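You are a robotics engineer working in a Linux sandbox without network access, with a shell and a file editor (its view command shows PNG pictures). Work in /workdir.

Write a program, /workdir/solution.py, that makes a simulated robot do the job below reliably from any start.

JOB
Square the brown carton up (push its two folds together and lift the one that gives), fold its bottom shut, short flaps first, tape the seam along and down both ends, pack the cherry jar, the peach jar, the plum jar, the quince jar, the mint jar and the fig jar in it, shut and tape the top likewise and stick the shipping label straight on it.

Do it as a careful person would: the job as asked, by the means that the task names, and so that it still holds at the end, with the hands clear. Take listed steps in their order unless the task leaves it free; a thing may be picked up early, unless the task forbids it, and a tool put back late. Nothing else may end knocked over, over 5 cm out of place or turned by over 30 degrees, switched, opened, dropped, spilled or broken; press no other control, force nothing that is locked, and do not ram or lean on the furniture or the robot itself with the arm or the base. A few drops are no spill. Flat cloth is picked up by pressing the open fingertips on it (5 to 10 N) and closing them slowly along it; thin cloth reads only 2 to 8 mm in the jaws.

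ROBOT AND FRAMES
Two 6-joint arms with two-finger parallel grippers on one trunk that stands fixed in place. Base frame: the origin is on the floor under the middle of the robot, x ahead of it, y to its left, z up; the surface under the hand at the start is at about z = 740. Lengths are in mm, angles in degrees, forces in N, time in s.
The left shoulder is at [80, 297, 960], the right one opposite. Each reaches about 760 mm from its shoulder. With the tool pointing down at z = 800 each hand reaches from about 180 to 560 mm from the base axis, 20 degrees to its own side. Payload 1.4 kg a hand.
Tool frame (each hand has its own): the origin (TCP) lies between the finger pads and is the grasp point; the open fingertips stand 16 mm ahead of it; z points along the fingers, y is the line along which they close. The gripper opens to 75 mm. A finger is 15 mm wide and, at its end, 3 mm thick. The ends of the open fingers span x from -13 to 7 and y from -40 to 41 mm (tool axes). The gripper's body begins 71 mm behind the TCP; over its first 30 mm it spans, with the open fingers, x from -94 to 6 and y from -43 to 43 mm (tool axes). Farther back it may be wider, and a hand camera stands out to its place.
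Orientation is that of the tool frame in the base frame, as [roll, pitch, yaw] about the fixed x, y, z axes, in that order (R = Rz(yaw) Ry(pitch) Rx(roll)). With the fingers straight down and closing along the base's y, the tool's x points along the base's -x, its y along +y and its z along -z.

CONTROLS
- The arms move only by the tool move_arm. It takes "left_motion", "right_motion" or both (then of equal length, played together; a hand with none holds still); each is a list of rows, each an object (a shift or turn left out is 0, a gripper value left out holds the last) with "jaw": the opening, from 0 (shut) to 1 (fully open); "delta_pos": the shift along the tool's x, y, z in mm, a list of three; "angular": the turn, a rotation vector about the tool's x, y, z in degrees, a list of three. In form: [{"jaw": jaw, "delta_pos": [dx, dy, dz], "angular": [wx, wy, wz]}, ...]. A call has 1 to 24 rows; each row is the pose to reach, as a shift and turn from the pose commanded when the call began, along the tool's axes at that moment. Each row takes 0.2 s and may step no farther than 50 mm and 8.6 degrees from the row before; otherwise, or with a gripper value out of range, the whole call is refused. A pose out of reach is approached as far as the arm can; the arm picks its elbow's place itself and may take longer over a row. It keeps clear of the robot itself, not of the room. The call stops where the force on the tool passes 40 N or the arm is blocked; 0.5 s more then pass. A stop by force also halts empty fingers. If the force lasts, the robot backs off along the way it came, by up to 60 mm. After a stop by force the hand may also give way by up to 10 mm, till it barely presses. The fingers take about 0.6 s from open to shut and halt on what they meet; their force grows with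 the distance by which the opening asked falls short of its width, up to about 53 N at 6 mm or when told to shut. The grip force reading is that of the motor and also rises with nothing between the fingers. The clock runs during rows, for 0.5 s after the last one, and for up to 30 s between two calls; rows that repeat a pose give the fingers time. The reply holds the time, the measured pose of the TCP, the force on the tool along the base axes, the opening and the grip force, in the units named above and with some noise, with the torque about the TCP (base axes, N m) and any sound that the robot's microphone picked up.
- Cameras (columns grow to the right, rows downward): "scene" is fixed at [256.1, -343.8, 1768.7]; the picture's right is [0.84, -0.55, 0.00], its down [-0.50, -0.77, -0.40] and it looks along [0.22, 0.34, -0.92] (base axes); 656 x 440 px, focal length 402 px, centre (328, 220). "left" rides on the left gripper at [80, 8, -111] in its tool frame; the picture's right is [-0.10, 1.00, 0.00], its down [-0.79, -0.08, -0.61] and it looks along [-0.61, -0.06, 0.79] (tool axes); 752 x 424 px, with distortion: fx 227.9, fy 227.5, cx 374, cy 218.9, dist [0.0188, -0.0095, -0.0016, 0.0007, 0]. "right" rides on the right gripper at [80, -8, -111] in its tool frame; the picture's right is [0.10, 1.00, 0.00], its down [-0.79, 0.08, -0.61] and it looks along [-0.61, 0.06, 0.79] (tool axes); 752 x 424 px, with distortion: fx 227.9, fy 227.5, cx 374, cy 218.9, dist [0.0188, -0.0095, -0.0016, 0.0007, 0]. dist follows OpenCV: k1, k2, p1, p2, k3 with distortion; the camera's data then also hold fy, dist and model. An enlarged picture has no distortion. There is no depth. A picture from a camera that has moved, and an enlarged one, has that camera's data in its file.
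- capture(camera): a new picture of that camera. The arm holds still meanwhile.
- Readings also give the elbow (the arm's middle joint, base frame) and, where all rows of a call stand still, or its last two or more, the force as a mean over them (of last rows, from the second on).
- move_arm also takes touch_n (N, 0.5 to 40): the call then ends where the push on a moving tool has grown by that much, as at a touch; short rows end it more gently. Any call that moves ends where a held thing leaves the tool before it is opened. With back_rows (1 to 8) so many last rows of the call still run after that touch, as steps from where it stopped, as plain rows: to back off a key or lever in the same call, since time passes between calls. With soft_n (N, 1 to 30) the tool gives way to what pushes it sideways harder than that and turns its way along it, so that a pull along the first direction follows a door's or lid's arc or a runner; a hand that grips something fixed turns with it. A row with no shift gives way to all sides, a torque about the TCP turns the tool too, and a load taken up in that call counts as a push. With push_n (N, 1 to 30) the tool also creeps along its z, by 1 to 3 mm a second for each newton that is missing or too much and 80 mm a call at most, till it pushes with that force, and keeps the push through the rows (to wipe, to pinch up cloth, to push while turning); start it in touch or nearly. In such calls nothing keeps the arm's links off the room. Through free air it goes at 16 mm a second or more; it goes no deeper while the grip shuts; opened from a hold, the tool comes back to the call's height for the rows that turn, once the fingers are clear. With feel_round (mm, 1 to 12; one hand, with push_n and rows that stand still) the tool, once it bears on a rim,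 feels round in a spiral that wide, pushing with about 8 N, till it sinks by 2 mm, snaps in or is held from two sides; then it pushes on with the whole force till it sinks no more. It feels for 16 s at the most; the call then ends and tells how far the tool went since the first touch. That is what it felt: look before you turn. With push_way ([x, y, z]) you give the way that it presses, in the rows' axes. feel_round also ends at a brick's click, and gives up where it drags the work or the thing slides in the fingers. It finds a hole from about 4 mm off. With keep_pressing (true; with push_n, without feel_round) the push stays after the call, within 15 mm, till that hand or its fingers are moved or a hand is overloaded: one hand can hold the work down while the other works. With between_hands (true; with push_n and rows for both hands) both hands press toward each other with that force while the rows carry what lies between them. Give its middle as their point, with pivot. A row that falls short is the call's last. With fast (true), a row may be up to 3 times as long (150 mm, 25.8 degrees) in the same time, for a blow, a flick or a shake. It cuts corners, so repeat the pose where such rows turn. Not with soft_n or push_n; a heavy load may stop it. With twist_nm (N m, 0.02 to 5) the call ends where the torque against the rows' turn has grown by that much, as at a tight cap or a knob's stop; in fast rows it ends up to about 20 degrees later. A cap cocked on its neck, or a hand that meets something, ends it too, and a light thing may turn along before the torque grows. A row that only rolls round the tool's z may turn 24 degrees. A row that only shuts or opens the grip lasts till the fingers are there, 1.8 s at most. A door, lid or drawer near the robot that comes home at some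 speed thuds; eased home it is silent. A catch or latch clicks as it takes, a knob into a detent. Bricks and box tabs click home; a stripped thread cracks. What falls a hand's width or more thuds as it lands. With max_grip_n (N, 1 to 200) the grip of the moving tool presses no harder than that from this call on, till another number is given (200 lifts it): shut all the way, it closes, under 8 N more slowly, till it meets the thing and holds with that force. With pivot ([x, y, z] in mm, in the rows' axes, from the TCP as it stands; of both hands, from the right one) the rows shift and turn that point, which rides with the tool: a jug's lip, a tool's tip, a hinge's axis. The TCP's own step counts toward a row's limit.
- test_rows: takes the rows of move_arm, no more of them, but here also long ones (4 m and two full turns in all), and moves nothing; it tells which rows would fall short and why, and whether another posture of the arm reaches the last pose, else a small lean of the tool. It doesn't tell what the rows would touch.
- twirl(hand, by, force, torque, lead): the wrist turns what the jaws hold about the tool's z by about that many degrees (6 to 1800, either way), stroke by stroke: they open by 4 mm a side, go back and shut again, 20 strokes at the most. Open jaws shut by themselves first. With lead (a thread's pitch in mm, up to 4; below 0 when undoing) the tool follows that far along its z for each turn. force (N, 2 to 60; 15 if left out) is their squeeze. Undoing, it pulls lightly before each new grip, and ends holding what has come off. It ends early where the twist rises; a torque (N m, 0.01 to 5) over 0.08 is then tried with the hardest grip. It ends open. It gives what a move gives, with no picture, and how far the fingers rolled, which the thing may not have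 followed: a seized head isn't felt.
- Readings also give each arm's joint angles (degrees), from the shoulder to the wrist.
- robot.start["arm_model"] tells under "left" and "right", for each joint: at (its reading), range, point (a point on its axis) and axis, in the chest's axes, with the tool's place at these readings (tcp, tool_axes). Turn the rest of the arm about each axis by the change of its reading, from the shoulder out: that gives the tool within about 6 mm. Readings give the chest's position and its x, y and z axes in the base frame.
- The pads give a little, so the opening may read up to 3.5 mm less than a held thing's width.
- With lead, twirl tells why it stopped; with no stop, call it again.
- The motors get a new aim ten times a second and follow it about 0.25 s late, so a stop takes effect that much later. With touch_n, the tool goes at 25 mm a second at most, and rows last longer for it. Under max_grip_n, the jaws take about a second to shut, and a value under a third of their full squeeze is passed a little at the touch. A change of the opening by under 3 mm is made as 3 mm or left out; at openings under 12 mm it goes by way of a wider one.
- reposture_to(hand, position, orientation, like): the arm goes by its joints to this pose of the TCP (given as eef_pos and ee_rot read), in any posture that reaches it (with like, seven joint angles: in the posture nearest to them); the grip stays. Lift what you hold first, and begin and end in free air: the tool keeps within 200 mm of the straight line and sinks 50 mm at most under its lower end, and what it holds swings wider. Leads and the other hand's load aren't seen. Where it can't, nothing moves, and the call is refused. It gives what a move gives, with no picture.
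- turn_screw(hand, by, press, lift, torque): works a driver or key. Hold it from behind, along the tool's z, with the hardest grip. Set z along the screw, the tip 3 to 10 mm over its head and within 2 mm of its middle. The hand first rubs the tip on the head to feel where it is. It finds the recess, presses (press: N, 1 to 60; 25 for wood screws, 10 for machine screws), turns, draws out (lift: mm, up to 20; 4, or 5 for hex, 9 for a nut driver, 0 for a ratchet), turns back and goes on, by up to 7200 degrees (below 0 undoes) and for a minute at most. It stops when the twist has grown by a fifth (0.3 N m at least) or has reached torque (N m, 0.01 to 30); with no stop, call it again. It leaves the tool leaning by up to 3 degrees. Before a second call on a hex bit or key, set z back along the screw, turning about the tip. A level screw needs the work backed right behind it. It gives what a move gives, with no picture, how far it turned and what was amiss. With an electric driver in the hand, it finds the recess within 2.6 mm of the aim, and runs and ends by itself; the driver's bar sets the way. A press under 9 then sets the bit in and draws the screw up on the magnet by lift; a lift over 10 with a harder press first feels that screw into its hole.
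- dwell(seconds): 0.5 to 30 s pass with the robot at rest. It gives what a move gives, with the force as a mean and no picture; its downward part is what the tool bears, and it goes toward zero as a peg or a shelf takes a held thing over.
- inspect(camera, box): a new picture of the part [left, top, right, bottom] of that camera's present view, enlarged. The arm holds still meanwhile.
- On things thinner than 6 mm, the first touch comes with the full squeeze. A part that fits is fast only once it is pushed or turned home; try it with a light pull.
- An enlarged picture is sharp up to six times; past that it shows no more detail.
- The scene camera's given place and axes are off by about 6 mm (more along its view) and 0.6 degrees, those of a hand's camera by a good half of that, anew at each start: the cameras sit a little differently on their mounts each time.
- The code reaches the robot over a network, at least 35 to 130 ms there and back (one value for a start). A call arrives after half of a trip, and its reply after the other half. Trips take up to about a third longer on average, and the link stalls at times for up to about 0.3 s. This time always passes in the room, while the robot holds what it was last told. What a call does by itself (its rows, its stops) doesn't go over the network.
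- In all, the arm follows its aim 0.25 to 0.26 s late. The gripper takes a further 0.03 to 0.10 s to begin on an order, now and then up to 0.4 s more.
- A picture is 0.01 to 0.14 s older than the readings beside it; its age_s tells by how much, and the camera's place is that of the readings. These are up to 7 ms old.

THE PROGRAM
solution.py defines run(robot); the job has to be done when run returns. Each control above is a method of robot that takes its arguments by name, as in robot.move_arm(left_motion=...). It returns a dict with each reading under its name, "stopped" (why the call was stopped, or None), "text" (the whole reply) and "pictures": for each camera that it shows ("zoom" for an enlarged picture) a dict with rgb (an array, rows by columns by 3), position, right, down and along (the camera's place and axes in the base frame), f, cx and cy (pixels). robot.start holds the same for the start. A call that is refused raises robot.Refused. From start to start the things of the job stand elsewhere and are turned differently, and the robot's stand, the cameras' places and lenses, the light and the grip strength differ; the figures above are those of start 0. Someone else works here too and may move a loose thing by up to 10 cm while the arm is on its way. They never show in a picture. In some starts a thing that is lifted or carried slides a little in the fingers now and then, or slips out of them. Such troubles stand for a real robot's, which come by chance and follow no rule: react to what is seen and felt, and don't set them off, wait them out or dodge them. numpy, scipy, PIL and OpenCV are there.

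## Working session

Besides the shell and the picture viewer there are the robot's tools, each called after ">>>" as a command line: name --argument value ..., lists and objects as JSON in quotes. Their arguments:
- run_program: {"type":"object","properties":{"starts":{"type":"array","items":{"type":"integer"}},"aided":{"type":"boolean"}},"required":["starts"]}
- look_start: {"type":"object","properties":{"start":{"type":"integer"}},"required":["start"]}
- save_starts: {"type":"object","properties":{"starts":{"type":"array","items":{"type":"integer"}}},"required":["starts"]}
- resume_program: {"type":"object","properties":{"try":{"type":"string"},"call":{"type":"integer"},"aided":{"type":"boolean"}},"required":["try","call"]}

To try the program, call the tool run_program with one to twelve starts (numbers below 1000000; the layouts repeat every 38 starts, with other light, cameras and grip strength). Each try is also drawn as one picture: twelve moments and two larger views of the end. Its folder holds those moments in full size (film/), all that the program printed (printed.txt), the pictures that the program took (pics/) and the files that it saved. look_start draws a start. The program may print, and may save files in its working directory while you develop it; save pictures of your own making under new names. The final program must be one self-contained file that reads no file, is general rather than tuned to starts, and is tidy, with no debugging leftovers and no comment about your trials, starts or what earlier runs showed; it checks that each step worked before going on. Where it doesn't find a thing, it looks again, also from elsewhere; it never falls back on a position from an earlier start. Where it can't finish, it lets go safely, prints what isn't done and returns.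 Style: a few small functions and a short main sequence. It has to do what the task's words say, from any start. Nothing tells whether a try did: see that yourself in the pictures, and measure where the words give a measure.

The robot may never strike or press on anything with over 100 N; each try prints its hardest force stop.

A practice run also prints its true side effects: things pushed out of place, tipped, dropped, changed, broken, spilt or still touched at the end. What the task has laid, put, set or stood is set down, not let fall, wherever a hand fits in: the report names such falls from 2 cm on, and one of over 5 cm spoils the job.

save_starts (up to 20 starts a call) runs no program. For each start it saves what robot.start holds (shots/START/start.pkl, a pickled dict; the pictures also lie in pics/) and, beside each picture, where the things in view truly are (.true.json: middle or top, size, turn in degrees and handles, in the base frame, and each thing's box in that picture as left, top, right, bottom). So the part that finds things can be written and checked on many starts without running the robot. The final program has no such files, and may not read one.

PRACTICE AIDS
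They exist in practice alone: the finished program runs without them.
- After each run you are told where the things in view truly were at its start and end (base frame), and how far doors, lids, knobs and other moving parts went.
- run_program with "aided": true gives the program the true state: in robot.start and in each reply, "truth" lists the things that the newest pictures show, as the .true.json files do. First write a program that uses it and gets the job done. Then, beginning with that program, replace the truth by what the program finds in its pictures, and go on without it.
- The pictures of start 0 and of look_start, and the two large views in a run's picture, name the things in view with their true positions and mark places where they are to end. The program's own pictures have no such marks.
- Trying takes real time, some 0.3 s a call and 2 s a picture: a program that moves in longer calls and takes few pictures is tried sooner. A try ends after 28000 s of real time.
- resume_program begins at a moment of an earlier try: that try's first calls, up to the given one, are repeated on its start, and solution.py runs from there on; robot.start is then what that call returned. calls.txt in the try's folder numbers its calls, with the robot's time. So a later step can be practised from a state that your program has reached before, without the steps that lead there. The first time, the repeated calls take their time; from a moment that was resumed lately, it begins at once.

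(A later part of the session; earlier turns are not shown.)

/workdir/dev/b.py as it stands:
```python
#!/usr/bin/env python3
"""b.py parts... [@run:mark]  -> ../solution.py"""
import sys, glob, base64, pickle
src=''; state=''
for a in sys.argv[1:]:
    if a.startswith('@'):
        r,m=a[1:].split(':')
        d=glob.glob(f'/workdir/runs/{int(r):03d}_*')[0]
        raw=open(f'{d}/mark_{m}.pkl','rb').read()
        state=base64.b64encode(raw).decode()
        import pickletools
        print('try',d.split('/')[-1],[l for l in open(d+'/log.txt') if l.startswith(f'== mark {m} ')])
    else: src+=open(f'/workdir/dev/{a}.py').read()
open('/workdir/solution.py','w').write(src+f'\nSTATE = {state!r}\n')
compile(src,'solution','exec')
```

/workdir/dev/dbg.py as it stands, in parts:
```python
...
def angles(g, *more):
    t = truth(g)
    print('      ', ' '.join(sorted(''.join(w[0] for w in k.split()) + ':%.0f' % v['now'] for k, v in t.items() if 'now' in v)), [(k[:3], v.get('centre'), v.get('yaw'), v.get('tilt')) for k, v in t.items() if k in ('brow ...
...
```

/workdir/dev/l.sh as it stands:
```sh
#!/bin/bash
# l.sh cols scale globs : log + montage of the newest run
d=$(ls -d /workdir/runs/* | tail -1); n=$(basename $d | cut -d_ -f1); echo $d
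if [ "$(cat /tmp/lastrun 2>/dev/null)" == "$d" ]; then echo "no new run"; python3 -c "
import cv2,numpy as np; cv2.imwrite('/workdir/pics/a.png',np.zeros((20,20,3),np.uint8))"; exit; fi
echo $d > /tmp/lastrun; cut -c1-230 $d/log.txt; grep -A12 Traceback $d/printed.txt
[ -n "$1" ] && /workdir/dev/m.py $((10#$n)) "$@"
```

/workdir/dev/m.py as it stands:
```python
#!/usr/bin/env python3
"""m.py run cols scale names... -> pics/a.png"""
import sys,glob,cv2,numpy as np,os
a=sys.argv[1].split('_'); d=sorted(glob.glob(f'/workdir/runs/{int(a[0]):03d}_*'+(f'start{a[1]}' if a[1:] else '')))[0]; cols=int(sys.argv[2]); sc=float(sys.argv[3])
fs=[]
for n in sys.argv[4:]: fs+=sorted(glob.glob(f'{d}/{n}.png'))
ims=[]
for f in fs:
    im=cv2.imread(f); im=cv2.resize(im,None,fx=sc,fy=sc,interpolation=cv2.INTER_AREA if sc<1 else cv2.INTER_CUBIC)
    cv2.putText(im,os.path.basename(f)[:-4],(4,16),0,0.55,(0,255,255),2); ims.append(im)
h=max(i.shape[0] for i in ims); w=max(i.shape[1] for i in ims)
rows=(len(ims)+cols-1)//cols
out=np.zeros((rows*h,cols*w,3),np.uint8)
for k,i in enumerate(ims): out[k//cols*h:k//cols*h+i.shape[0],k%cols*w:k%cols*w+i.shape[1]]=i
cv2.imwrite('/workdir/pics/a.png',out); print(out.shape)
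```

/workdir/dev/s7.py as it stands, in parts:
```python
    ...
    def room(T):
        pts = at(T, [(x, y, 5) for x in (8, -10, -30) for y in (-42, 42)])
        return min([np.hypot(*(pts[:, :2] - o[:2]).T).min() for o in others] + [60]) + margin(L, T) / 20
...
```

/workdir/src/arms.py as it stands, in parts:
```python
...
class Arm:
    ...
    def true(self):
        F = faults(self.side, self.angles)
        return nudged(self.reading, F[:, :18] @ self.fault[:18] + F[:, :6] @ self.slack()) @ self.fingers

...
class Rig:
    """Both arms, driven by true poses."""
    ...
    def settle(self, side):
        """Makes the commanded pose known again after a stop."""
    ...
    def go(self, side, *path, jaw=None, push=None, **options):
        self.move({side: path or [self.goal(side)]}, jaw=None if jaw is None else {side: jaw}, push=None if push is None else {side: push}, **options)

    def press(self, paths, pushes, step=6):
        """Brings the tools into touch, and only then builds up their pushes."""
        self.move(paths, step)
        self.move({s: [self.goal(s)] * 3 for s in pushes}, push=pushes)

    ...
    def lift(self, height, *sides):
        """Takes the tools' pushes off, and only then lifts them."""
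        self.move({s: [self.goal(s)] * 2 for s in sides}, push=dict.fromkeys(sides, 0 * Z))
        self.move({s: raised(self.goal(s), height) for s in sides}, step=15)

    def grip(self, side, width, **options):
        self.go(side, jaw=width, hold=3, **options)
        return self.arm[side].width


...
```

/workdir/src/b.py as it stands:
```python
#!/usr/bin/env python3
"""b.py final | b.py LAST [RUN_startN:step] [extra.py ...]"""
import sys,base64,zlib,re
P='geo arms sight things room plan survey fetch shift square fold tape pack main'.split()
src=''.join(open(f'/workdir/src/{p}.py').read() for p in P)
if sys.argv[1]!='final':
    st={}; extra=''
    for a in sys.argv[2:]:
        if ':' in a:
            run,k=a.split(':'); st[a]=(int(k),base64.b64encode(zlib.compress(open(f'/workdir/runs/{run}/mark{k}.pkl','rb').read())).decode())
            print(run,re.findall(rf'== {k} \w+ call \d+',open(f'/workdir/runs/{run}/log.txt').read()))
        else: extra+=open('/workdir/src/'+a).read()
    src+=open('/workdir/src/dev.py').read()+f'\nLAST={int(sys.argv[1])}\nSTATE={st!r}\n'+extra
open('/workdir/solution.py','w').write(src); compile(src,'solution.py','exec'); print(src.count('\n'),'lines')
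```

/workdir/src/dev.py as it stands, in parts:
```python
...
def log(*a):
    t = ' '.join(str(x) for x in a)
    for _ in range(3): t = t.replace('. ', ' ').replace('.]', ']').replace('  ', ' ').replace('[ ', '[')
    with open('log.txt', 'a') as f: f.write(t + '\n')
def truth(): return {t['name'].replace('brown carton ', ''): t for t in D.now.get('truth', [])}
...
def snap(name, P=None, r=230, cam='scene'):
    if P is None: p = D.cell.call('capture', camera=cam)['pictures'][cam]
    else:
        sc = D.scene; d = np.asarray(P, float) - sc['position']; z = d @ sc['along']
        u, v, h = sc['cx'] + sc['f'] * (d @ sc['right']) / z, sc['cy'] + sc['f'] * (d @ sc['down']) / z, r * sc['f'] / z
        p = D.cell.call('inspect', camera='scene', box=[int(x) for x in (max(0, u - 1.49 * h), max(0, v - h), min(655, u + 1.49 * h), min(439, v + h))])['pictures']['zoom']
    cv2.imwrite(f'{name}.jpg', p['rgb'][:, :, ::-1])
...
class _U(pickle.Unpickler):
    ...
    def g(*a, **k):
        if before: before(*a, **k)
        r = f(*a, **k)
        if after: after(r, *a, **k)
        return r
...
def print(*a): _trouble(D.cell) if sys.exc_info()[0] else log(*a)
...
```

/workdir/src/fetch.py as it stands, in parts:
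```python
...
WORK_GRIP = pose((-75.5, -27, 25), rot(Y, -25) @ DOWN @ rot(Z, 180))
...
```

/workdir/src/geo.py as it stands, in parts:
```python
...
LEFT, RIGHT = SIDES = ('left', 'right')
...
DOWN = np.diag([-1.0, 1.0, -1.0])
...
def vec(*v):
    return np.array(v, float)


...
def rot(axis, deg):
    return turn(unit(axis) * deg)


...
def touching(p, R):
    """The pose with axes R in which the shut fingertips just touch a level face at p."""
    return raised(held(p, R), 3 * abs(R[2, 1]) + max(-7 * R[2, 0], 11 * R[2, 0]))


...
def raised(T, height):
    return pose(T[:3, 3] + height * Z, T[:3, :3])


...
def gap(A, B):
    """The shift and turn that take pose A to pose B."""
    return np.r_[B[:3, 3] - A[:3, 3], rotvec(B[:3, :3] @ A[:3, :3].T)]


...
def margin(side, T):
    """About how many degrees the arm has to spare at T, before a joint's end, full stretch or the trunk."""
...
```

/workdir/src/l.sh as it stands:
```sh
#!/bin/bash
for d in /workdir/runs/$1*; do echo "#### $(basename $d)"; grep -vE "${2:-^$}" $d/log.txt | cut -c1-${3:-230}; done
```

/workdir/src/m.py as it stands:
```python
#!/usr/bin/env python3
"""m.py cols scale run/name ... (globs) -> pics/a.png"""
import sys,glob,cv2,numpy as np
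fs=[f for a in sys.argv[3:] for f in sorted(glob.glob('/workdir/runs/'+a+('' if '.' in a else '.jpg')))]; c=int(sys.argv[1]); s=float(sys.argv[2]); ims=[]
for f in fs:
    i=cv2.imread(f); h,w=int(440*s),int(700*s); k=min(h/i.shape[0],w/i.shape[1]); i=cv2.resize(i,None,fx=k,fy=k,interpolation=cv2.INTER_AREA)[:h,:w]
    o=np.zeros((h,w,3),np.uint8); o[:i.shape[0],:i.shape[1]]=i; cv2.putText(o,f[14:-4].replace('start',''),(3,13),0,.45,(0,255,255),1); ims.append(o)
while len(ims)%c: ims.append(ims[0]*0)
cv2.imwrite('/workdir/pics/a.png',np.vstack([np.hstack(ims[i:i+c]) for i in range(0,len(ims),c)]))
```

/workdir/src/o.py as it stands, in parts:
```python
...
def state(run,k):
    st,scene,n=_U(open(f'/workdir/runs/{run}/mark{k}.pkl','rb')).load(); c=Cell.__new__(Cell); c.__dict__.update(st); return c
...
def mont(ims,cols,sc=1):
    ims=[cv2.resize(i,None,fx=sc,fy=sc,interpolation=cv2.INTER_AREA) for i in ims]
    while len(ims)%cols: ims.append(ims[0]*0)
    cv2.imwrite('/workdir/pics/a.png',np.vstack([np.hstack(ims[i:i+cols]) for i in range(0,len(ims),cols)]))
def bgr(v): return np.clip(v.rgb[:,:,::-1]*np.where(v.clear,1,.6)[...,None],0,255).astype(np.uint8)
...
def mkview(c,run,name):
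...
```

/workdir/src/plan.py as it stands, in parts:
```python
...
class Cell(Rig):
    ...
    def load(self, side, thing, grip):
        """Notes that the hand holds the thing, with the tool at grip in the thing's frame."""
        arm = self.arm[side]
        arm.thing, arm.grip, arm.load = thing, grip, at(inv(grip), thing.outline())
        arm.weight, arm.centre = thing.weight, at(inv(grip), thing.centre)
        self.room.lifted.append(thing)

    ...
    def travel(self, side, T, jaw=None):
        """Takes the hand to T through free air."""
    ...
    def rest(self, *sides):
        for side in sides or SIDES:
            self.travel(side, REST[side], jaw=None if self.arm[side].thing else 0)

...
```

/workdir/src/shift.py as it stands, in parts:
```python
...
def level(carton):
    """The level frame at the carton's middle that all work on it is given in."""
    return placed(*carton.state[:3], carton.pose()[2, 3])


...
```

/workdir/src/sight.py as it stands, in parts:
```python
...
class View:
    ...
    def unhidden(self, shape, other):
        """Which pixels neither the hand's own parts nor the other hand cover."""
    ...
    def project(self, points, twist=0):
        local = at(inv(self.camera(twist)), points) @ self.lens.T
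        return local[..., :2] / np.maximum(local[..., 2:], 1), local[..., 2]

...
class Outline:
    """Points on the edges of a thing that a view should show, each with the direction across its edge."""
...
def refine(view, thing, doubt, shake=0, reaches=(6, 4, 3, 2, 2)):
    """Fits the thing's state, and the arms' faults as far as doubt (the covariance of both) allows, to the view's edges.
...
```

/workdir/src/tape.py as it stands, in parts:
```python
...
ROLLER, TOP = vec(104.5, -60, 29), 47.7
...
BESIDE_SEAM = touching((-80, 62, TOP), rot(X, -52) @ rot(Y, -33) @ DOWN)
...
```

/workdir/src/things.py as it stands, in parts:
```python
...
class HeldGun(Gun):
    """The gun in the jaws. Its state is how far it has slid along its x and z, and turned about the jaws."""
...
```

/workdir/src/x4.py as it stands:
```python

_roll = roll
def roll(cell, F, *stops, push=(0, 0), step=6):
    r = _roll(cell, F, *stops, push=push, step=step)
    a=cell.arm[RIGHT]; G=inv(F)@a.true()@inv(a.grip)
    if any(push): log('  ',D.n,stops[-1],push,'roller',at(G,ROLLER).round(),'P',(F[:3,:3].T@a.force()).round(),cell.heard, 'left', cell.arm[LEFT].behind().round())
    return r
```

```bash
cd /workdir/src; ./l.sh 082
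```

```text
#### 082_start20
== 7 turn_over call 390 t 0
free [-2.6 -0.3 4.2 -0.2 1 0.3] d 4.9 a 1.1 [-0.1, 0.1, -4.3]
 right [6.2 17.2 -35.7 9.9 -3.7 0.3] d 40.1 a 10.5 [-2.1, 0.2, 18.2]
 [5.8 17 -35.1 9.8 -3.8 0.3] d 39.5 a 10.6 [-3.6, -0.2, 16.9]
free [-3.4 0.7 3.2 0.3 1.2 0.2] d 4.7 a 1.2 [0.3, 0.2, -2.5]
 inspect [5.8 16.1 -35.1 9.4 -3.8 0 ] d 39.1 a 10.1 [0.1, 0.0, 18.8]
 [5.8 16.1 -35 9.4 -3.8 0 ] d 39.0 a 10.1 [1.2, 0.7, 19.5]
free [-2.6 0.4 3.5 0 0.9 0.2] d 4.4 a 0.9 [1.6, 0.1, -4.5]
 capture [7.3 17.2 -35.3 9.9 -4.1 0.3] d 40.0 a 10.7 [3.8, 1.4, 18.4]
 [7.3 17.2 -35.2 10 -4.1 0.3] d 39.9 a 10.8 [1.1, 1.3, 17.5]
free [-3 0.4 4 0.2 1 0.3] d 5.0 a 1.0 [0.7, 0.1, -4.7]
 dwell [5.8 16.3 -35 9.3 -3.9 0 ] d 39.1 a 10.1 [-0.2, -0.9, 18.6]
 [5.8 16.3 -34.9 9.6 -4 0.1] d 39.0 a 10.4 [-0.1, -0.4, 18.0]
free [-3.4 0.4 3.5 0.2 1.1 0.2] d 4.9 a 1.1 [0.8, -0.3, -4.1]
 fast [7 16.9 -35.1 9.6 -4.1 0.2] d 39.6 a 10.4 [-3.1, 0.7, 17.5]
 [-0 -0.8 -1 -0.4 0 0.1] d 1.3 a 0.4 [-1.4, 2.0, 3.2]
free [-3.4 0.5 5.1 -0.1 1 0.1] d 6.1 a 1.0 [0.8, -0.2, -3.5]
 both [9.4 21.2 -40.7 11.7 -5.1 0 ] d 46.8 a 12.7 [2.4, 0.2, 21.7]
 [9.6 21.3 -40.6 11.8 -5 0.1] d 46.8 a 12.8 [1.6, 1.7, 21.3]
free [-2.6 0.6 3.7 0.4 0.4 -0 ] d 4.5 a 0.5 [1.3, -0.2, -4.2]
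 [432] s7 est [419 -44 -45 90 90 90 90 90] [90 90 91 91 92] true [421 -32 875] az -44 up -0.99 bbf:90 fbf:90 ftf:-1 lbf:90 rbf:90 rtf:-0 rw:90
== 8 end call 432 t 854
```

```bash
cd /workdir/runs/082_start20; ls film | tr '\n' ' '; cat calls.txt | sed -n '391,440p' | awk '{printf "%s:%s:%s ", $1,$2,substr($4,1,3)}'; ls pics | tail -4; python3 -c "
import cv2,glob,numpy as np
a=cv2.imread('s7.jpg'); b=cv2.imread('q.jpg'); print(a.shape,b.shape)
A=cv2.resize(a[100:300,120:420],None,fx=2.5,fy=2.5,interpolation=cv2.INTER_CUBIC); B=cv2.resize(b[60:260,120:420],None,fx=2.5,fy=2.5,interpolation=cv2.INTER_CUBIC)
cv2.imwrite('/workdir/pics/a.png',np.hstack([B,A]))
"
```

```text
00_799s.png 01_799s.png 02_799s.png 03_842s.png 04_842s.png 05_842s.png 06_842s.png 07_842s.png 08_842s.png 09_854s.png 10_854s.png 11_854s.png 391:800.1:rep 392:802.8:mov 393:803.8:mov 394:804.8:mov 395:805.8:mov 396:807.5:mov 397:808.7:mov 398:809.7:mov 399:810.5:mov 400:811.5:mov 401:812.5:mov 402:814.1:mov 403:815.3:mov 404:815.4:ins 405:816.1:mov 406:817.1:mov 407:818.1:mov 408:819.8:mov 409:821.0:mov 410:821.0:cap 411:821.9:mov 412:822.9:mov 413:823.9:mov 414:825.7:mov 415:826.9:mov 416:837.4:dwe 417:838.2:mov 418:839.2:mov 419:840.2:mov 420:841.8:mov 421:843.0:mov 422:844.4:mov 423:845.2:mov 424:846.2:mov 425:847.2:mov 426:848.8:mov 427:850.0:mov 428:851.0:mov 429:851.8:mov 430:852.8:mov 431:853.8:mov 432:853.9:ins 457_right.json
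457_right.png
480_zoom.json
480_zoom.png
(440, 656, 3) (440, 656, 3)
```

View /workdir/pics/a.png

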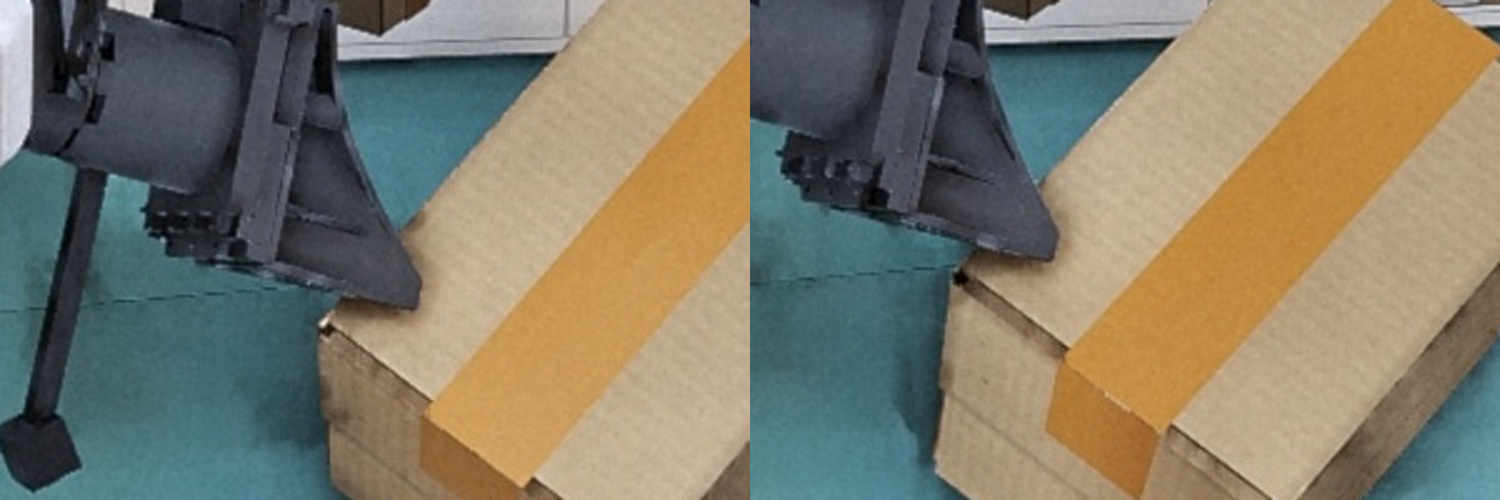

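```bash
cd /workdir/src; cat > x7.py <<'E'

def turn_over(cell):
    F = level(cell.room.carton); a = cell.arm[LEFT]; T = F @ BESIDE_SEAM
    cell.settle(LEFT); k=[0]
    def st(tag, s=LEFT):
        a=cell.arm[s]; g = gap(a.reading, a.told); snap(f'q{k[0]}', vec(420,-40,860), 150); k[0]+=1; log(tag, g.round(1), D.now[s+'_force'], 'box', truth().get('brown carton',{}).get('centre'), [l for l in D.last.split('\n') if not l.startswith(('left_', 'right_', 'time', 'chest','joints'))])
    cell.travel(LEFT, raised(T, 30)); st('before'); cell.go(LEFT, T); cell.lift(30, LEFT); st('touched')
    cell.press({LEFT: T}, {LEFT: -19 * Z}); cell.lift(30, LEFT); st('pressed')
    cell.grip(LEFT, 15); st('opened'); cell.grip(LEFT, 4)
    cell.press({LEFT: T}, {LEFT: -19 * Z}); cell.lift(30, LEFT); st('pressed ajar'); cell.go(LEFT, raised(T, 60)); st('higher')
    cell.rest(LEFT)
    T = F @ touching((-80, -62, TOP), rot(X, 52) @ rot(Y, -33) @ DOWN); log(margin(RIGHT, T))
    cell.travel(RIGHT, raised(T, 30)); cell.press({RIGHT: T}, {RIGHT: -19 * Z}); cell.lift(30, RIGHT); st('right', RIGHT)
_c2 = Rig.call
def _c3(self, name, **a):
    r = _c2(self, name, **a)
    if name == 'move_arm': D.last = r['text']
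    return r
Rig.call = _c3
E
./b.py 7 078_start20:7 x7.py
```

```text
078_start20 ['== 7 turn_over call 390']
1944 lines
```

>>> resume_program --try "078_start20" --call 390 --aided true

```text
start 20: the program ran to its end; ended at 835 s after 31 calls; force stops 0; side effects: none; picture: runs/083_start20/film.png
truly, at the start (base frame, mm): brown carton middle [332.0, 91.0, 742.0], turned -91.0 degrees; cherry jar middle [275.0, 354.0, 770.0], turned -71.0 degrees; brown carton inside top [292.0, 92.0, 818.0], turned -91.0 degrees; peach jar middle [254.0, 262.0, 770.0], turned 62.0 degrees; plum jar middle [521.0, 45.0, 770.0], turned -31.0 degrees; quince jar middle [483.0, 268.0, 770.0], turned -106.0 degrees; mint jar middle [578.0, 239.0, 770.0], turned -171.0 degrees; fig jar middle [507.0, 446.0, 770.0], turned 176.0 degrees; shipping label middle [386.0, -473.0, 815.0], turned -109.0 degrees; brown carton back bottom flap middle [244.0, -57.0, 751.0], turned to 0.0 degrees (shut 90.0, open 0.0); brown carton back wall middle [328.0, -59.0, 751.0], turned to 178.0 degrees (shut 90.0, open 0.0); brown carton front bottom flap middle [248.0, 93.0, 742.0], turned to 0.0 degrees (shut 90.0, open 0.0); brown carton left bottom flap middle [253.0, 128.0, 748.0], turned to 0.0 degrees (shut 90.0, open 0.0); brown carton left wall middle [332.0, 126.0, 748.0], turned to 2.0 degrees (shut 90.0, open 0.0); brown carton back top flap middle [412.0, -61.0, 751.0], turned to 0.0 degrees (shut 90.0, open 0.0); brown carton front top flap middle [415.0, 89.0, 742.0], turned to 0.0 degrees (shut 90.0, open 0.0)
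truly, at the end (base frame, mm): brown carton middle [441.0, 41.0, 861.0], turned 134.0 degrees; cherry jar middle [232.0, 388.0, 770.0], turned -72.0 degrees; brown carton inside top [386.0, -13.0, 901.0], turned 134.0 degrees; peach jar middle [286.0, 549.0, 770.0], turned 154.0 degrees; plum jar middle [406.0, 539.0, 770.0], turned -12.0 degrees; quince jar middle [368.0, 485.0, 770.0], turned -38.0 degrees; mint jar middle [346.0, 589.0, 770.0], turned -152.0 degrees; fig jar middle [447.0, 474.0, 770.0], turned -56.0 degrees; shipping label middle [386.0, -473.0, 815.0], turned -109.0 degrees; brown carton back bottom flap middle [358.0, -40.0, 907.0], turned to 90.1 degrees (shut 90.0, open 0.0); brown carton right bottom flap middle [334.0, 40.0, 903.0], turned to 89.9 degrees (shut 90.0, open 0.0); brown carton back wall middle [330.0, -66.0, 861.0], turned to 90.0 degrees (shut 90.0, open 0.0); brown carton front bottom flap middle [413.0, 14.0, 907.0], turned to 90.2 degrees (shut 90.0, open 0.0); brown carton right wall middle [308.0, 67.0, 861.0], turned to 90.0 degrees (shut 90.0, open 0.0); brown carton left bottom flap middle [437.0, -66.0, 903.0], turned to 89.9 degrees (shut 90.0, open 0.0); brown carton back top flap middle [331.0, -66.0, 778.0], turned to 1.1 degrees (shut 90.0, open 0.0)
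truly, parts that move: brown carton back bottom flap turns from 90 (shut) to 0 (open) degrees: 0 at the start, 0 to 90.2 on the way, 90.1 at the end; brown carton back wall turns from 90 (shut) to 0 (open) degrees: 178 at the start, 90 to 178 on the way, 90 at the end; brown carton front bottom flap turns from 90 (shut) to 0 (open) degrees: 0 at the start, 0 to 90.3 on the way, 90.2 at the end; brown carton left bottom flap turns from 90 (shut) to 0 (open) degrees: 0 at the start, 0 to 90 on the way, 89.9 at the end; brown carton left wall turns from 90 (shut) to 0 (open) degrees: 2 at the start, 2 to 90 on the way, 90 at the end; brown carton back top flap turns from 90 (shut) to 0 (open) degrees: 0 at the start, 0 to 1.5 on the way, 1.1 at the end; brown carton front top flap turns from 90 (shut) to 0 (open) degrees: 0 at the start, -1.6 to 0 on the way, -0.4 at the end; brown carton right bottom flap turns from 90 (shut) to 0 (open) degrees: 90 at the start, 89.9 to 90 on the way, 89.9 at the end
```

```bash
cd /workdir/src; ./l.sh 083
```

```text
#### 083_start20
== 7 turn_over call 390 t 0
before [1.4 -3.5 3 -1 0.4 0.1] [-7.2, 0.5, -0.4] box [478.0, 12.0, 861.0] ["left joints allow a turn about the tool's z of: [110.0, -130.0]"]
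touched [-3.8 -0.4 5.1 -0.1 1.1 0.2] [0.8, 0.1, -3.0] box [478.0, 12.0, 861.0] ["left joints allow a turn about the tool's z of: [110.0, -130.0]"]
pressed [-2.4 -0.2 3.3 0.2 0.8 0.2] [0.6, 0.2, -4.1] box [468.0, 20.0, 879.0] ["left joints allow a turn about the tool's z of: [110.0, -130.0]"]
opened [-0.5 -0.8 3.1 -0 -0 0.2] [3.5, -0.1, -3.4] box [471.0, 22.0, 875.0] ["left joints allow a turn about the tool's z of: [110.0, -130.0]"]
pressed ajar [-2.3 -0.4 4 0.2 1.2 0.1] [0.6, 0.5, -4.0] box [470.0, 20.0, 877.0] ["left joints allow a turn about the tool's z of: [110.0, -130.0]"]
higher [-4.8 0.7 3.3 0.2 1.6 0.1] [1.5, 0.2, -2.5] box [440.0, 40.0, 861.0] ["left joints allow a turn about the tool's z of: [110.0, -130.0]"]
10.265605616009529
right [-1.2 -3.6 -1.1 -0.8 0.2 -0.3] [1.7, -1.1, -3.8] box [441.0, 41.0, 861.0] ["right joints allow a turn about the tool's z of: [10.0, -230.0]"]
 [421] s7 est [419 -44 -45 90 90 90 90 90] [90 90 91 91 92] true [385 -13 861] az -46 up -1.00 bbf:90 btf:1 bw:90 fbf:90 lbf:90 rbf:90 rw:90
== 8 end call 421 t 835
```

```bash
cd /workdir/src; cat > x7.py <<'E'

TRIES=1
_go = Rig.move
def _m(self, paths, *a, **k):
    _go(self, paths, *a, **k)
    A = self.arm[LEFT]; g = gap(A.reading, A.told); f = np.round(D.now['left_force'])
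    if D.n > 298 and (LEFT in paths or norm(g[:3] - D.g) > 1.5): log(D.n, [s[0] for s in paths], g[:3].round(), f, A.reading[:3,3].round(), A.angles.round(), [l for l in D.last.split('\n') if not l.startswith(('left_', 'right_', 'time', 'chest','heard')) and 'joints allow' not in l])
    D.g = g[:3]
Rig.move = _m
_c2 = Rig.call
def _c3(self, name, **a):
    r = _c2(self, name, **a)
    if name == 'move_arm': D.last = r['text']
    return r
Rig.call = _c3
_lift = Rig.lift
def _l(self, h, *s):
    _lift(self, h, *s); snap(f'q{D.n}', vec(420,-40,860), 150); log('box', truth().get('brown carton',{}).get('centre'))
Rig.lift = _l
E
./b.py 6 078_start20:6 x7.py x4.py
```

```text
078_start20 ['== 6 tape_seam call 288']
1951 lines
```

>>> resume_program --try "078_start20" --call 288 --aided true

```text
start 20: the program ran to its end; ended at 626 s after 29 calls; force stops 0; side effects: post carton back bottom is still touched; post carton front bottom is still touched; post tape gun is still touched; picture: runs/084_start20/film.png
truly, at the start (base frame, mm): brown carton middle [332.0, 91.0, 742.0], turned -91.0 degrees; cherry jar middle [275.0, 354.0, 770.0], turned -71.0 degrees; brown carton inside top [292.0, 92.0, 818.0], turned -91.0 degrees; peach jar middle [254.0, 262.0, 770.0], turned 62.0 degrees; plum jar middle [521.0, 45.0, 770.0], turned -31.0 degrees; quince jar middle [483.0, 268.0, 770.0], turned -106.0 degrees; mint jar middle [578.0, 239.0, 770.0], turned -171.0 degrees; fig jar middle [507.0, 446.0, 770.0], turned 176.0 degrees; shipping label middle [386.0, -473.0, 815.0], turned -109.0 degrees; brown carton back bottom flap middle [244.0, -57.0, 751.0], turned to 0.0 degrees (shut 90.0, open 0.0); brown carton back wall middle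 [328.0, -59.0, 751.0], turned to 178.0 degrees (shut 90.0, open 0.0); brown carton front bottom flap middle [248.0, 93.0, 742.0], turned to 0.0 degrees (shut 90.0, open 0.0); brown carton left bottom flap middle [253.0, 128.0, 748.0], turned to 0.0 degrees (shut 90.0, open 0.0); brown carton left wall middle [332.0, 126.0, 748.0], turned to 2.0 degrees (shut 90.0, open 0.0); brown carton back top flap middle [412.0, -61.0, 751.0], turned to 0.0 degrees (shut 90.0, open 0.0); brown carton front top flap middle [415.0, 89.0, 742.0], turned to 0.0 degrees (shut 90.0, open 0.0)
truly, at the end (base frame, mm): brown carton middle [476.0, 17.0, 861.0], turned 134.0 degrees; cherry jar middle [232.0, 388.0, 770.0], turned -72.0 degrees; brown carton inside top [421.0, -37.0, 901.0], turned 134.0 degrees; peach jar middle [286.0, 549.0, 770.0], turned 154.0 degrees; plum jar middle [406.0, 539.0, 770.0], turned -12.0 degrees; quince jar middle [368.0, 485.0, 770.0], turned -38.0 degrees; mint jar middle [346.0, 589.0, 770.0], turned -152.0 degrees; fig jar middle [447.0, 474.0, 770.0], turned -56.0 degrees; shipping label middle [386.0, -473.0, 815.0], turned -109.0 degrees; brown carton right bottom flap middle [369.0, 15.0, 903.0], turned to 90.0 degrees (shut 90.0, open 0.0); red tape gun middle [552.0, -152.0, 1044.0], turned -13.0 degrees; brown carton front bottom flap middle [448.0, -10.0, 907.0], turned to 90.3 degrees (shut 90.0, open 0.0); brown carton back bottom flap middle [393.0, -65.0, 907.0], turned to 90.3 degrees (shut 90.0, open 0.0); brown carton right wall middle [343.0, 43.0, 861.0], turned to 90.2 degrees (shut 90.0, open 0.0); brown carton back wall middle [366.0, -91.0, 861.0], turned to 89.8 degrees (shut 90.0, open 0.0); brown carton left bottom flap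 middle [472.0, -90.0, 903.0], turned to 90.1 degrees (shut 90.0, open 0.0)
truly, parts that move: brown carton back bottom flap turns from 90 (shut) to 0 (open) degrees: 0 at the start, 0 to 90.3 on the way, 90.3 at the end; brown carton back wall turns from 90 (shut) to 0 (open) degrees: 178 at the start, 89.6 to 178 on the way, 89.8 at the end; brown carton front bottom flap turns from 90 (shut) to 0 (open) degrees: 0 at the start, 0 to 90.3 on the way, 90.3 at the end; brown carton left bottom flap turns from 90 (shut) to 0 (open) degrees: 0 at the start, 0 to 90.1 on the way, 90.1 at the end; brown carton left wall turns from 90 (shut) to 0 (open) degrees: 2 at the start, 2 to 90.4 on the way, 90.4 at the end; brown carton back top flap turns from 90 (shut) to 0 (open) degrees: 0 at the start, 0 to 0 on the way, 0 at the end; brown carton front top flap turns from 90 (shut) to 0 (open) degrees: 0 at the start, 0 to 0 on the way, 0 at the end; brown carton right bottom flap turns from 90 (shut) to 0 (open) degrees: 87.5 at the start, 87.5 to 90.1 on the way, 90 at the end
```

```bash
cd /workdir/src; ./l.sh 084
```

```text
#### 084_start20
== 6 tape_seam call 288 t 0
 at [423 -40 -46] ease 8
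300 ['l'] [-1 -1 -13] [8 -6 3] [387 -0 962] [41 31 69 61 85 -1] []
301 ['l'] [-5 3 -16] [7 -5 6] [387 0 949] [41 31 72 58 85 -1] []
302 ['l'] [-8 8 -22] [0 1 9] [386 0 937] [41 31 74 56 85 -1] []
303 ['l'] [-13 12 -27] [-3 3 16] [385 2 922] [41 31 77 53 86 -1] []
 gun in hand [-5.2 0.1 -1.1] 0.41
 308 (128, -10, 85) (np.int64(-7), 0) roller [127 -2 -11] P [-6 2 -1] left [1 -5 -4]
 309 (128, 34, 85) (np.int64(-7), 0) roller [127 -1 32] P [-7 -4 5] left [1 -5 -4]
 313 (128, -10, 85) (np.int64(-10), 0) roller [125 2 -8] P [-9 1 -0] left [1 -5 -4]
314 ['r'] [-10 8 -27] [-1 0 18] [382 6 923] [41 31 77 55 86 -1] []
 314 (128, 34, 85) (np.int64(-10), 0) roller [119 -2 32] P [-9 -3 3] left [4 -8 -4]
TROUBLE 1 the tape does not stick to the end tape_end:1637 < draw_tape:1643 < tape_seam:1664
 [315] | l [384 5 916] off [-3 8 4] P[3 -4 -37] w46.9 | r [506 -139 893] off [-12 1 -2] P[2 1 -3] w21.9
 [316] tr1 est [423 -40 -46 90 52 83 52 83] [91 55 83 54 86] true [421 -37 861] az -46 up -1.00 bbf:90 bw:90 fbf:90 lbf:90 rbf:90 rw:90
FAILED Trouble('tape_seam') attempt:1802
 [316] | l [384 5 916] off [-3 8 4] P[3 -4 -37] w46.9 | r [506 -139 893] off [-12 1 -2] P[2 1 -3] w21.9
 [317] fail est [423 -40 -46 90 52 83 52 83] [91 55 83 54 86] true [421 -37 861] az -46 up -1.00 bbf:90 bw:90 fbf:90 lbf:90 rbf:90 rw:90
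```

```bash
cd /workdir/src; sed -n 1,46p o.py | cut -c1-200 | head -30; cat > t21.py <<'E'
from o import *
import glob
for d in sorted(glob.glob('/workdir/runs/078_*'))+sorted(glob.glob('/workdir/runs/07[0-3]_*')):
    for f in sorted(glob.glob(d+'/mark*.pkl'),key=lambda f:int(f.split('mark')[1][:-4])):
        try: c=state(d.split('/')[-1],int(f.split('mark')[1][:-4]))
        except Exception as e: print(f,e); continue
        print(f[14:],*[gap(a.reading,a.told)[:3].round() for a in c.arm.values()])
E
python3 t21.py
```

```text
"""offline: from o import *; cell = state('060_start0', 3)"""
import pickle, io, glob, json, time, types
_P='geo arms sight things room plan survey fetch shift square fold tape pack main'.split()
exec(compile(''.join(open(f'/workdir/src/{p}.py').read() for p in _P),'sol','exec'))
np.set_printoptions(precision=1, suppress=True, linewidth=220)
class _U(pickle.Unpickler):
    def persistent_load(self, n): return globals()[n]
def state(run,k):
    st,scene,n=_U(open(f'/workdir/runs/{run}/mark{k}.pkl','rb')).load(); c=Cell.__new__(Cell); c.__dict__.update(st); return c
def views_of(run,k=1):
    c=state(run,k); out=[]
    first={s:json.load(open(f'/workdir/runs/{run}/pics/000_{s}.json')) for s in SIDES}; c0=state(run,0)
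    for f in sorted(glob.glob(f'/workdir/runs/{run}/pics/*.json'))[3:]:
        side=f[f.rindex('_')+1:-5]
        if side not in SIDES: continue
        p=json.load(open(f)); p['rgb']=cv2.imread(f[:-4]+'png')[:,:,::-1]; p={a:np.array(b) if isinstance(b,list) else b for a,b in p.items()}
        cam=lambda p: pose(p['position'],frame(vec(*p['along']),vec(*p['right'])))
        a=c.arm[side]; a.reading=a.told=cam(p)@inv(inv(c0.arm[side].reading)@cam(first[side])); a.angles=joints(side,a.reading); a.width=0
        o=c.arm[OTHER[side]]; o.reading=o.told=REST[o.side]; o.angles=joints(o.side,o.reading)
        v=View(a,o,p); v.name=f[f.rindex('/')+1:-5]; out.append(v)
    return c,out
def mont(ims,cols,sc=1):
    ims=[cv2.resize(i,None,fx=sc,fy=sc,interpolation=cv2.INTER_AREA) for i in ims]
    while len(ims)%cols: ims.append(ims[0]*0)
    cv2.imwrite('/workdir/pics/a.png',np.vstack([np.hstack(ims[i:i+cols]) for i in range(0,len(ims),cols)]))
def bgr(v): return np.clip(v.rgb[:,:,::-1]*np.where(v.clear,1,.6)[...,None],0,255).astype(np.uint8)
def ortho(v,c,z,r=45,k=1.2):
    n=int(2*r*k); g=grid(np.linspace(r,-r,n),np.linspace(r,-r,n))+c[:2]; u,d=v.project(np.column_stack([g,np.full(len(g),z)]))
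    return cv2.remap(bgr(v),u.reshape(n,n,2).astype('f4'),None,cv2.INTER_LINEAR)
def mkview(c,run,name):
078_start0/mark0.pkl [0. 0. 0.] [0. 0. 0.]
078_start0/mark1.pkl [ 1. -1.  1.] [2. 3. 3.]
078_start0/mark2.pkl [-3. -1.  4.] [ 2. -1.  1.]
078_start0/mark3.pkl [-1. -1.  1.] [-2.  1.  2.]
078_start0/mark4.pkl [1. 0. 1.] [-3.  1. -1.]
078_start0/mark99.pkl [1. 1. 1.] [3. 0. 1.]
078_start14/mark0.pkl [0. 0. 0.] [0. 0. 0.]
078_start14/mark1.pkl [ 2. -1.  2.] [2. 2. 2.]
078_start14/mark2.pkl [-3. -0.  3.] [1. 1. 0.]
078_start14/mark3.pkl [-1. -0.  1.] [-4.  1. -2.]
078_start14/mark4.pkl [-0.  2. -1.] [-2.  2. -2.]
078_start14/mark99.pkl [ 1. -1.  1.] [ 4. -1.  1.]
078_start20/mark0.pkl [0. 0. 0.] [0. 0. 0.]
078_start20/mark1.pkl [ 2. -2.  1.] [2. 1. 2.]
078_start20/mark2.pkl [-2. -3.  4.] [ 1.  0. -0.]
078_start20/mark3.pkl [-0. -3.  1.] [-3.  2. -2.]
078_start20/mark4.pkl [ -5.  -1. -12.] [-1.  1. -1.]
078_start20/mark5.pkl [ -7.  -1. -11.] [-1. -3. -1.]
078_start20/mark6.pkl [ -5.  -0. -11.] [-3.  1. -0.]
078_start20/mark7.pkl [ -6.  -1. -10.] [ 2. -0.  1.]
078_start20/mark99.pkl [-2. -4. -9.] [-2.  1.  1.]
078_start26/mark0.pkl [0. 0. 0.] [0. 0. 0.]
078_start26/mark1.pkl [ 2. -2.  1.] [3. 3. 3.]
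078_start26/mark2.pkl [-3. -1.  4.] [0. 2. 0.]
078_start26/mark3.pkl [-1. -0.  1.] [-4.  2. -1.]
078_start26/mark99.pkl [-2. -1. -0.] [-0.  3. -0.]
070_start9/mark6.pkl [-3.  3. -0.] [-2.  2. -0.]
070_start9/mark7.pkl [-1. -0.  1.] [-2. -0. -1.]
070_start9/mark8.pkl [-2.  1. -1.] [ 0. -3. -1.]
071_start9/mark8.pkl [-2.  1. -1.] [ 0. -3. -1.]
071_start9/mark9.pkl [-3. -1. -1.] [-0. -1. -1.]
071_start9/mark10.pkl [-4.  1.  1.] [ 3. -1.  0.]
071_start9/mark11.pkl [-1.  3. -2.] [-3.  1.  1.]
071_start9/mark99.pkl [0. 0. 0.] [0. 0. 0.]
072_start9/mark10.pkl [-4.  1.  1.] [ 3. -1.  0.]
072_start9/mark11.pkl [-3.  1. -2.] [-1.  2.  1.]
072_start9/mark99.pkl [ 3.  5. -9.] [0. 0. 1.]
073_start9/mark10.pkl [-4.  1.  1.] [ 3. -1.  0.]
073_start9/mark11.pkl [-2.  1. -3.] [-2.  0.  0.]
073_start9/mark12.pkl [-2.  1. -2.] [ 1. -2. -1.]
073_start9/mark13.pkl [-2.  1. -2.] [-2. -0.  3.]
073_start9/mark14.pkl [-3.  1. -2.] [-2.  2. -1.]
```

```bash
cd /workdir/src; python3 -c "
import cv2,numpy as np
a=cv2.imread('/workdir/runs/084_start20/tr1.jpg'); f=cv2.imread('/workdir/runs/084_start20/film.png'); print(f.shape)
b=f[600:1000]; a=cv2.resize(a[0:300,200:560],None,fx=2,fy=2,interpolation=cv2.INTER_CUBIC)
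o=np.zeros((600,720+640,3),np.uint8); o[:,:720]=a; o[:400,720:]=b[:,640:]
cv2.imwrite('/workdir/pics/a.png',o)"
```

```text
(1000, 1280, 3)
```

View /workdir/pics/a.png

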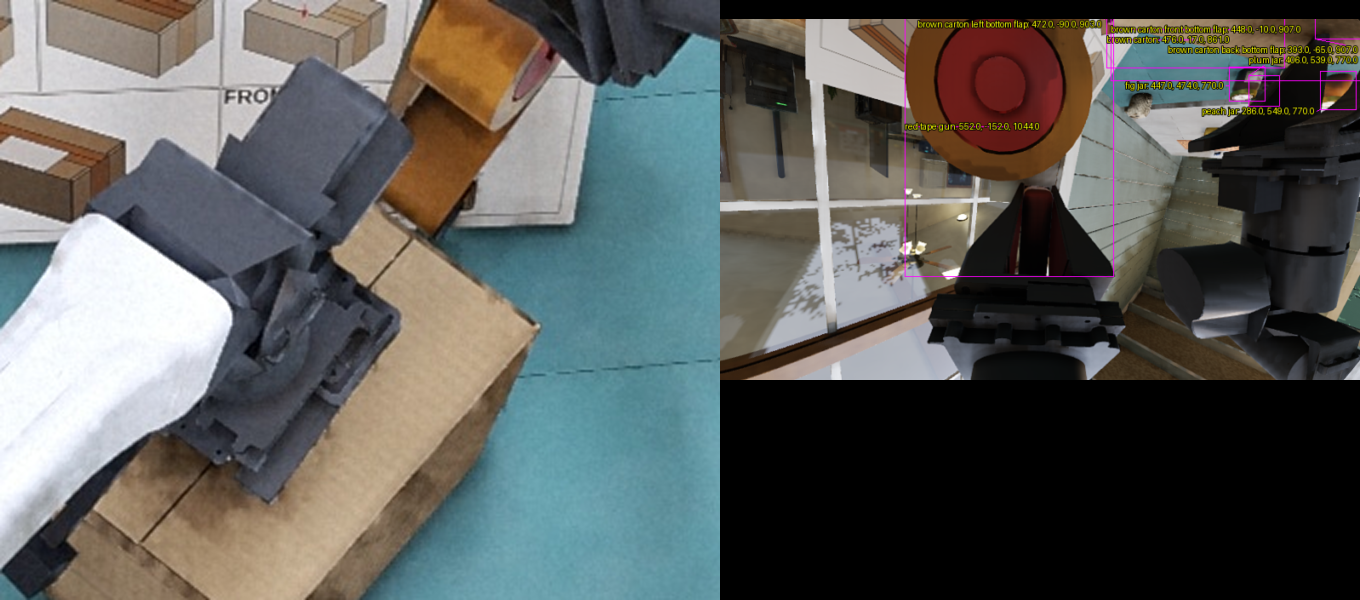

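```bash
cd /workdir; python3 - <<'E'
import json,glob
d=json.load(open(glob.glob('shots/20/pics/*scene.true.json')[0]))
L=d if isinstance(d,list) else d.get('things',d)
for t in L:
    if 'gun' in t['name'] or 'label' in t['name'] or t['name']=='brown carton' or 'cherry' in t['name']: print(t)
E
ls runs/084_start20/pics | tail -8
```

```text
{'name': 'brown carton', 'centre': [332.0, 91.0, 742.0], 'size': [220.0, 91.0, 4.0], 'yaw': -91.0, 'tilt': 0, 'foot_top_z': [740.0, 743.0]}
{'name': 'cherry jar', 'centre': [275.0, 354.0, 770.0], 'size': [50.0, 50.0, 61.0], 'yaw': -71.0, 'tilt': 0, 'foot_top_z': [740.0, 801.0], 'box': [195, 235, 222, 261]}
{'name': 'shipping label', 'centre': [386.0, -473.0, 815.0], 'size': [76.0, 114.0, 0.0], 'yaw': -109.0, 'tilt': 0, 'foot_top_z': [814.0, 816.0], 'box': [545, 139, 582, 191]}
340_right.json
340_right.png
346_right.json
346_right.png
358_zoom.json
358_zoom.png
359_zoom.json
359_zoom.png
```

```bash
cd /workdir; grep -l gun shots/*/pics/*.true.json | head -2; python3 - <<'E'
import json,glob
for f in sorted(glob.glob('shots/2*/pics/*.true.json'))[:12]:
  d=json.load(open(f)); L=d if isinstance(d,list) else d.get('things',d)
  for t in L:
    if 'gun' in t['name']: print(f,t)
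E
ls runs/080_start20/pics | tr '\n' ' '; sed -n 31,46p src/o.py | cut -c1-220
```

```text
shots/14/pics/000_left.true.json
shots/14/pics/000_right.true.json
shots/21/pics/000_left.true.json {'name': 'red tape gun', 'centre': [386.0, -186.0, 769.0], 'size': [307.0, 125.0, 58.0], 'yaw': 4.0, 'tilt': 0, 'foot_top_z': [740.0, 798.0], 'handles': [[295.0, -211.0, 769.0]], 'box': [9, 93, 160, 242]}
shots/21/pics/000_right.true.json {'name': 'red tape gun', 'centre': [386.0, -186.0, 769.0], 'size': [307.0, 125.0, 58.0], 'yaw': 4.0, 'tilt': 0, 'foot_top_z': [740.0, 798.0], 'handles': [[295.0, -211.0, 769.0]], 'box': [162, 63, 287, 259]}
shots/21/pics/000_scene.true.json {'name': 'red tape gun', 'centre': [386.0, -186.0, 769.0], 'size': [307.0, 125.0, 58.0], 'yaw': 4.0, 'tilt': 0, 'foot_top_z': [740.0, 798.0], 'handles': [[295.0, -211.0, 769.0]], 'box': [424, 158, 482, 274]}
328_zoom.json 328_zoom.png 331_right.json 331_right.png 339_left.json 339_left.png 340_right.json 340_right.png 345_right.json 345_right.png 363_zoom.json 363_zoom.png 371_right.json 371_right.png 380_left.json 380_left.png 381_right.json 381_right.png 384_right.json 384_right.png 392_left.json 392_left.png 393_right.json 393_right.png 398_right.json 398_right.png 428_right.json 428_right.png 436_left.json 436_left.png 437_right.json 437_right.png 438_zoom.json 438_zoom.png     side=name.split('_')[1]; base=f'/workdir/runs/{run}/pics/{name}'
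    p=json.load(open(base+'.json')); p['rgb']=cv2.imread(base+'.png')[:,:,::-1]; p={a:np.array(b) if isinstance(b,list) else b for a,b in p.items()}
    cam=lambda p: pose(p['position'],frame(vec(*p['along']),vec(*p['right'])))
    root=run if glob.glob(f'/workdir/runs/{run}/mark0.pkl') else max(r[14:-10] for r in glob.glob('/workdir/runs/*_'+run.split('_')[1]+'/mark0.pkl') if r[14:17]<=run[:3])
    first=json.load(open(f'/workdir/runs/{root}/pics/000_{side}.json')); c0=state(root,0)
    a=c.arm[side]; a.reading=a.told=cam(p)@inv(inv(c0.arm[side].reading)@cam(first)); a.angles=joints(side,a.reading); a.width=0
    o=c.arm[OTHER[side]]; o.reading=o.told=REST[o.side]; o.angles=joints(o.side,o.reading)
    return View(a,o,p)
def drawn(v,things,crop=None):
    im=bgr(v)
    for t in things:
        o=Outline(v,t,t.state,7); u,z=v.project(o.points)
        for j in np.flatnonzero(o.shown&(z>20)): cv2.circle(im,tuple(np.clip(u[j],-9,2000).round().astype(int).tolist()),0,(0,255,0) if o.rim[j] else (255,255,0),-1)
    if crop:
        u=np.clip(v.project(vec(*things[0].state[:2],850))[0].astype(int),crop,(752-crop,424-crop)); im=im[u[1]-crop:u[1]+crop,u[0]-crop:u[0]+crop]
    return im
```

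```bash
cd /workdir/src; cat > t22.py <<'E'
from o import *
ims=[]
for run,name in (('080_start20','345_right'),('084_start20','346_right'),('080_start20','371_right'),('080_start20','428_right')):
    c=state('078_start20',6); v=mkview(c,run,name); a=c.arm[RIGHT]; a.width=21.9; v.clear=v.unhidden((424,752),c.arm[LEFT])
    g=HeldGun(a.true(),WORK_GRIP); im=bgr(v)
    ch,_,sup=refine(v,g,np.diag(np.r_[5,2,4,np.zeros(48)]**2),reaches=(30,20,14,10,6,4,3,2)); print(name,ch[:3],sup,v.rgb.mean())
    im=cv2.resize(im[:260,200:480],None,fx=2,fy=2,interpolation=cv2.INTER_CUBIC)
    for st,col in ((g.state,(255,255,0)),(ch[:3],(0,255,0))):
        o=Outline(v,g,st,4); u,z=v.project(o.points)
        for j in np.flatnonzero(o.shown&(z>20)): cv2.circle(im,tuple(((u[j]-(200,0))*2+.5).round().astype(int).tolist()),1,col,-1)
    ims.append(im)
mont(ims,2)
E
python3 t22.py
```

```text
345_right [-2.8 -0.4 -2.5] 0.8 105.00001
346_right [-5.7 -1.7 -0.7] 0.37037037037037035 105.0
371_right [-1.1  0.   1.6] 0.76 105.0
428_right [ 4.6  2.  -0.7] 0.8 105.0
```

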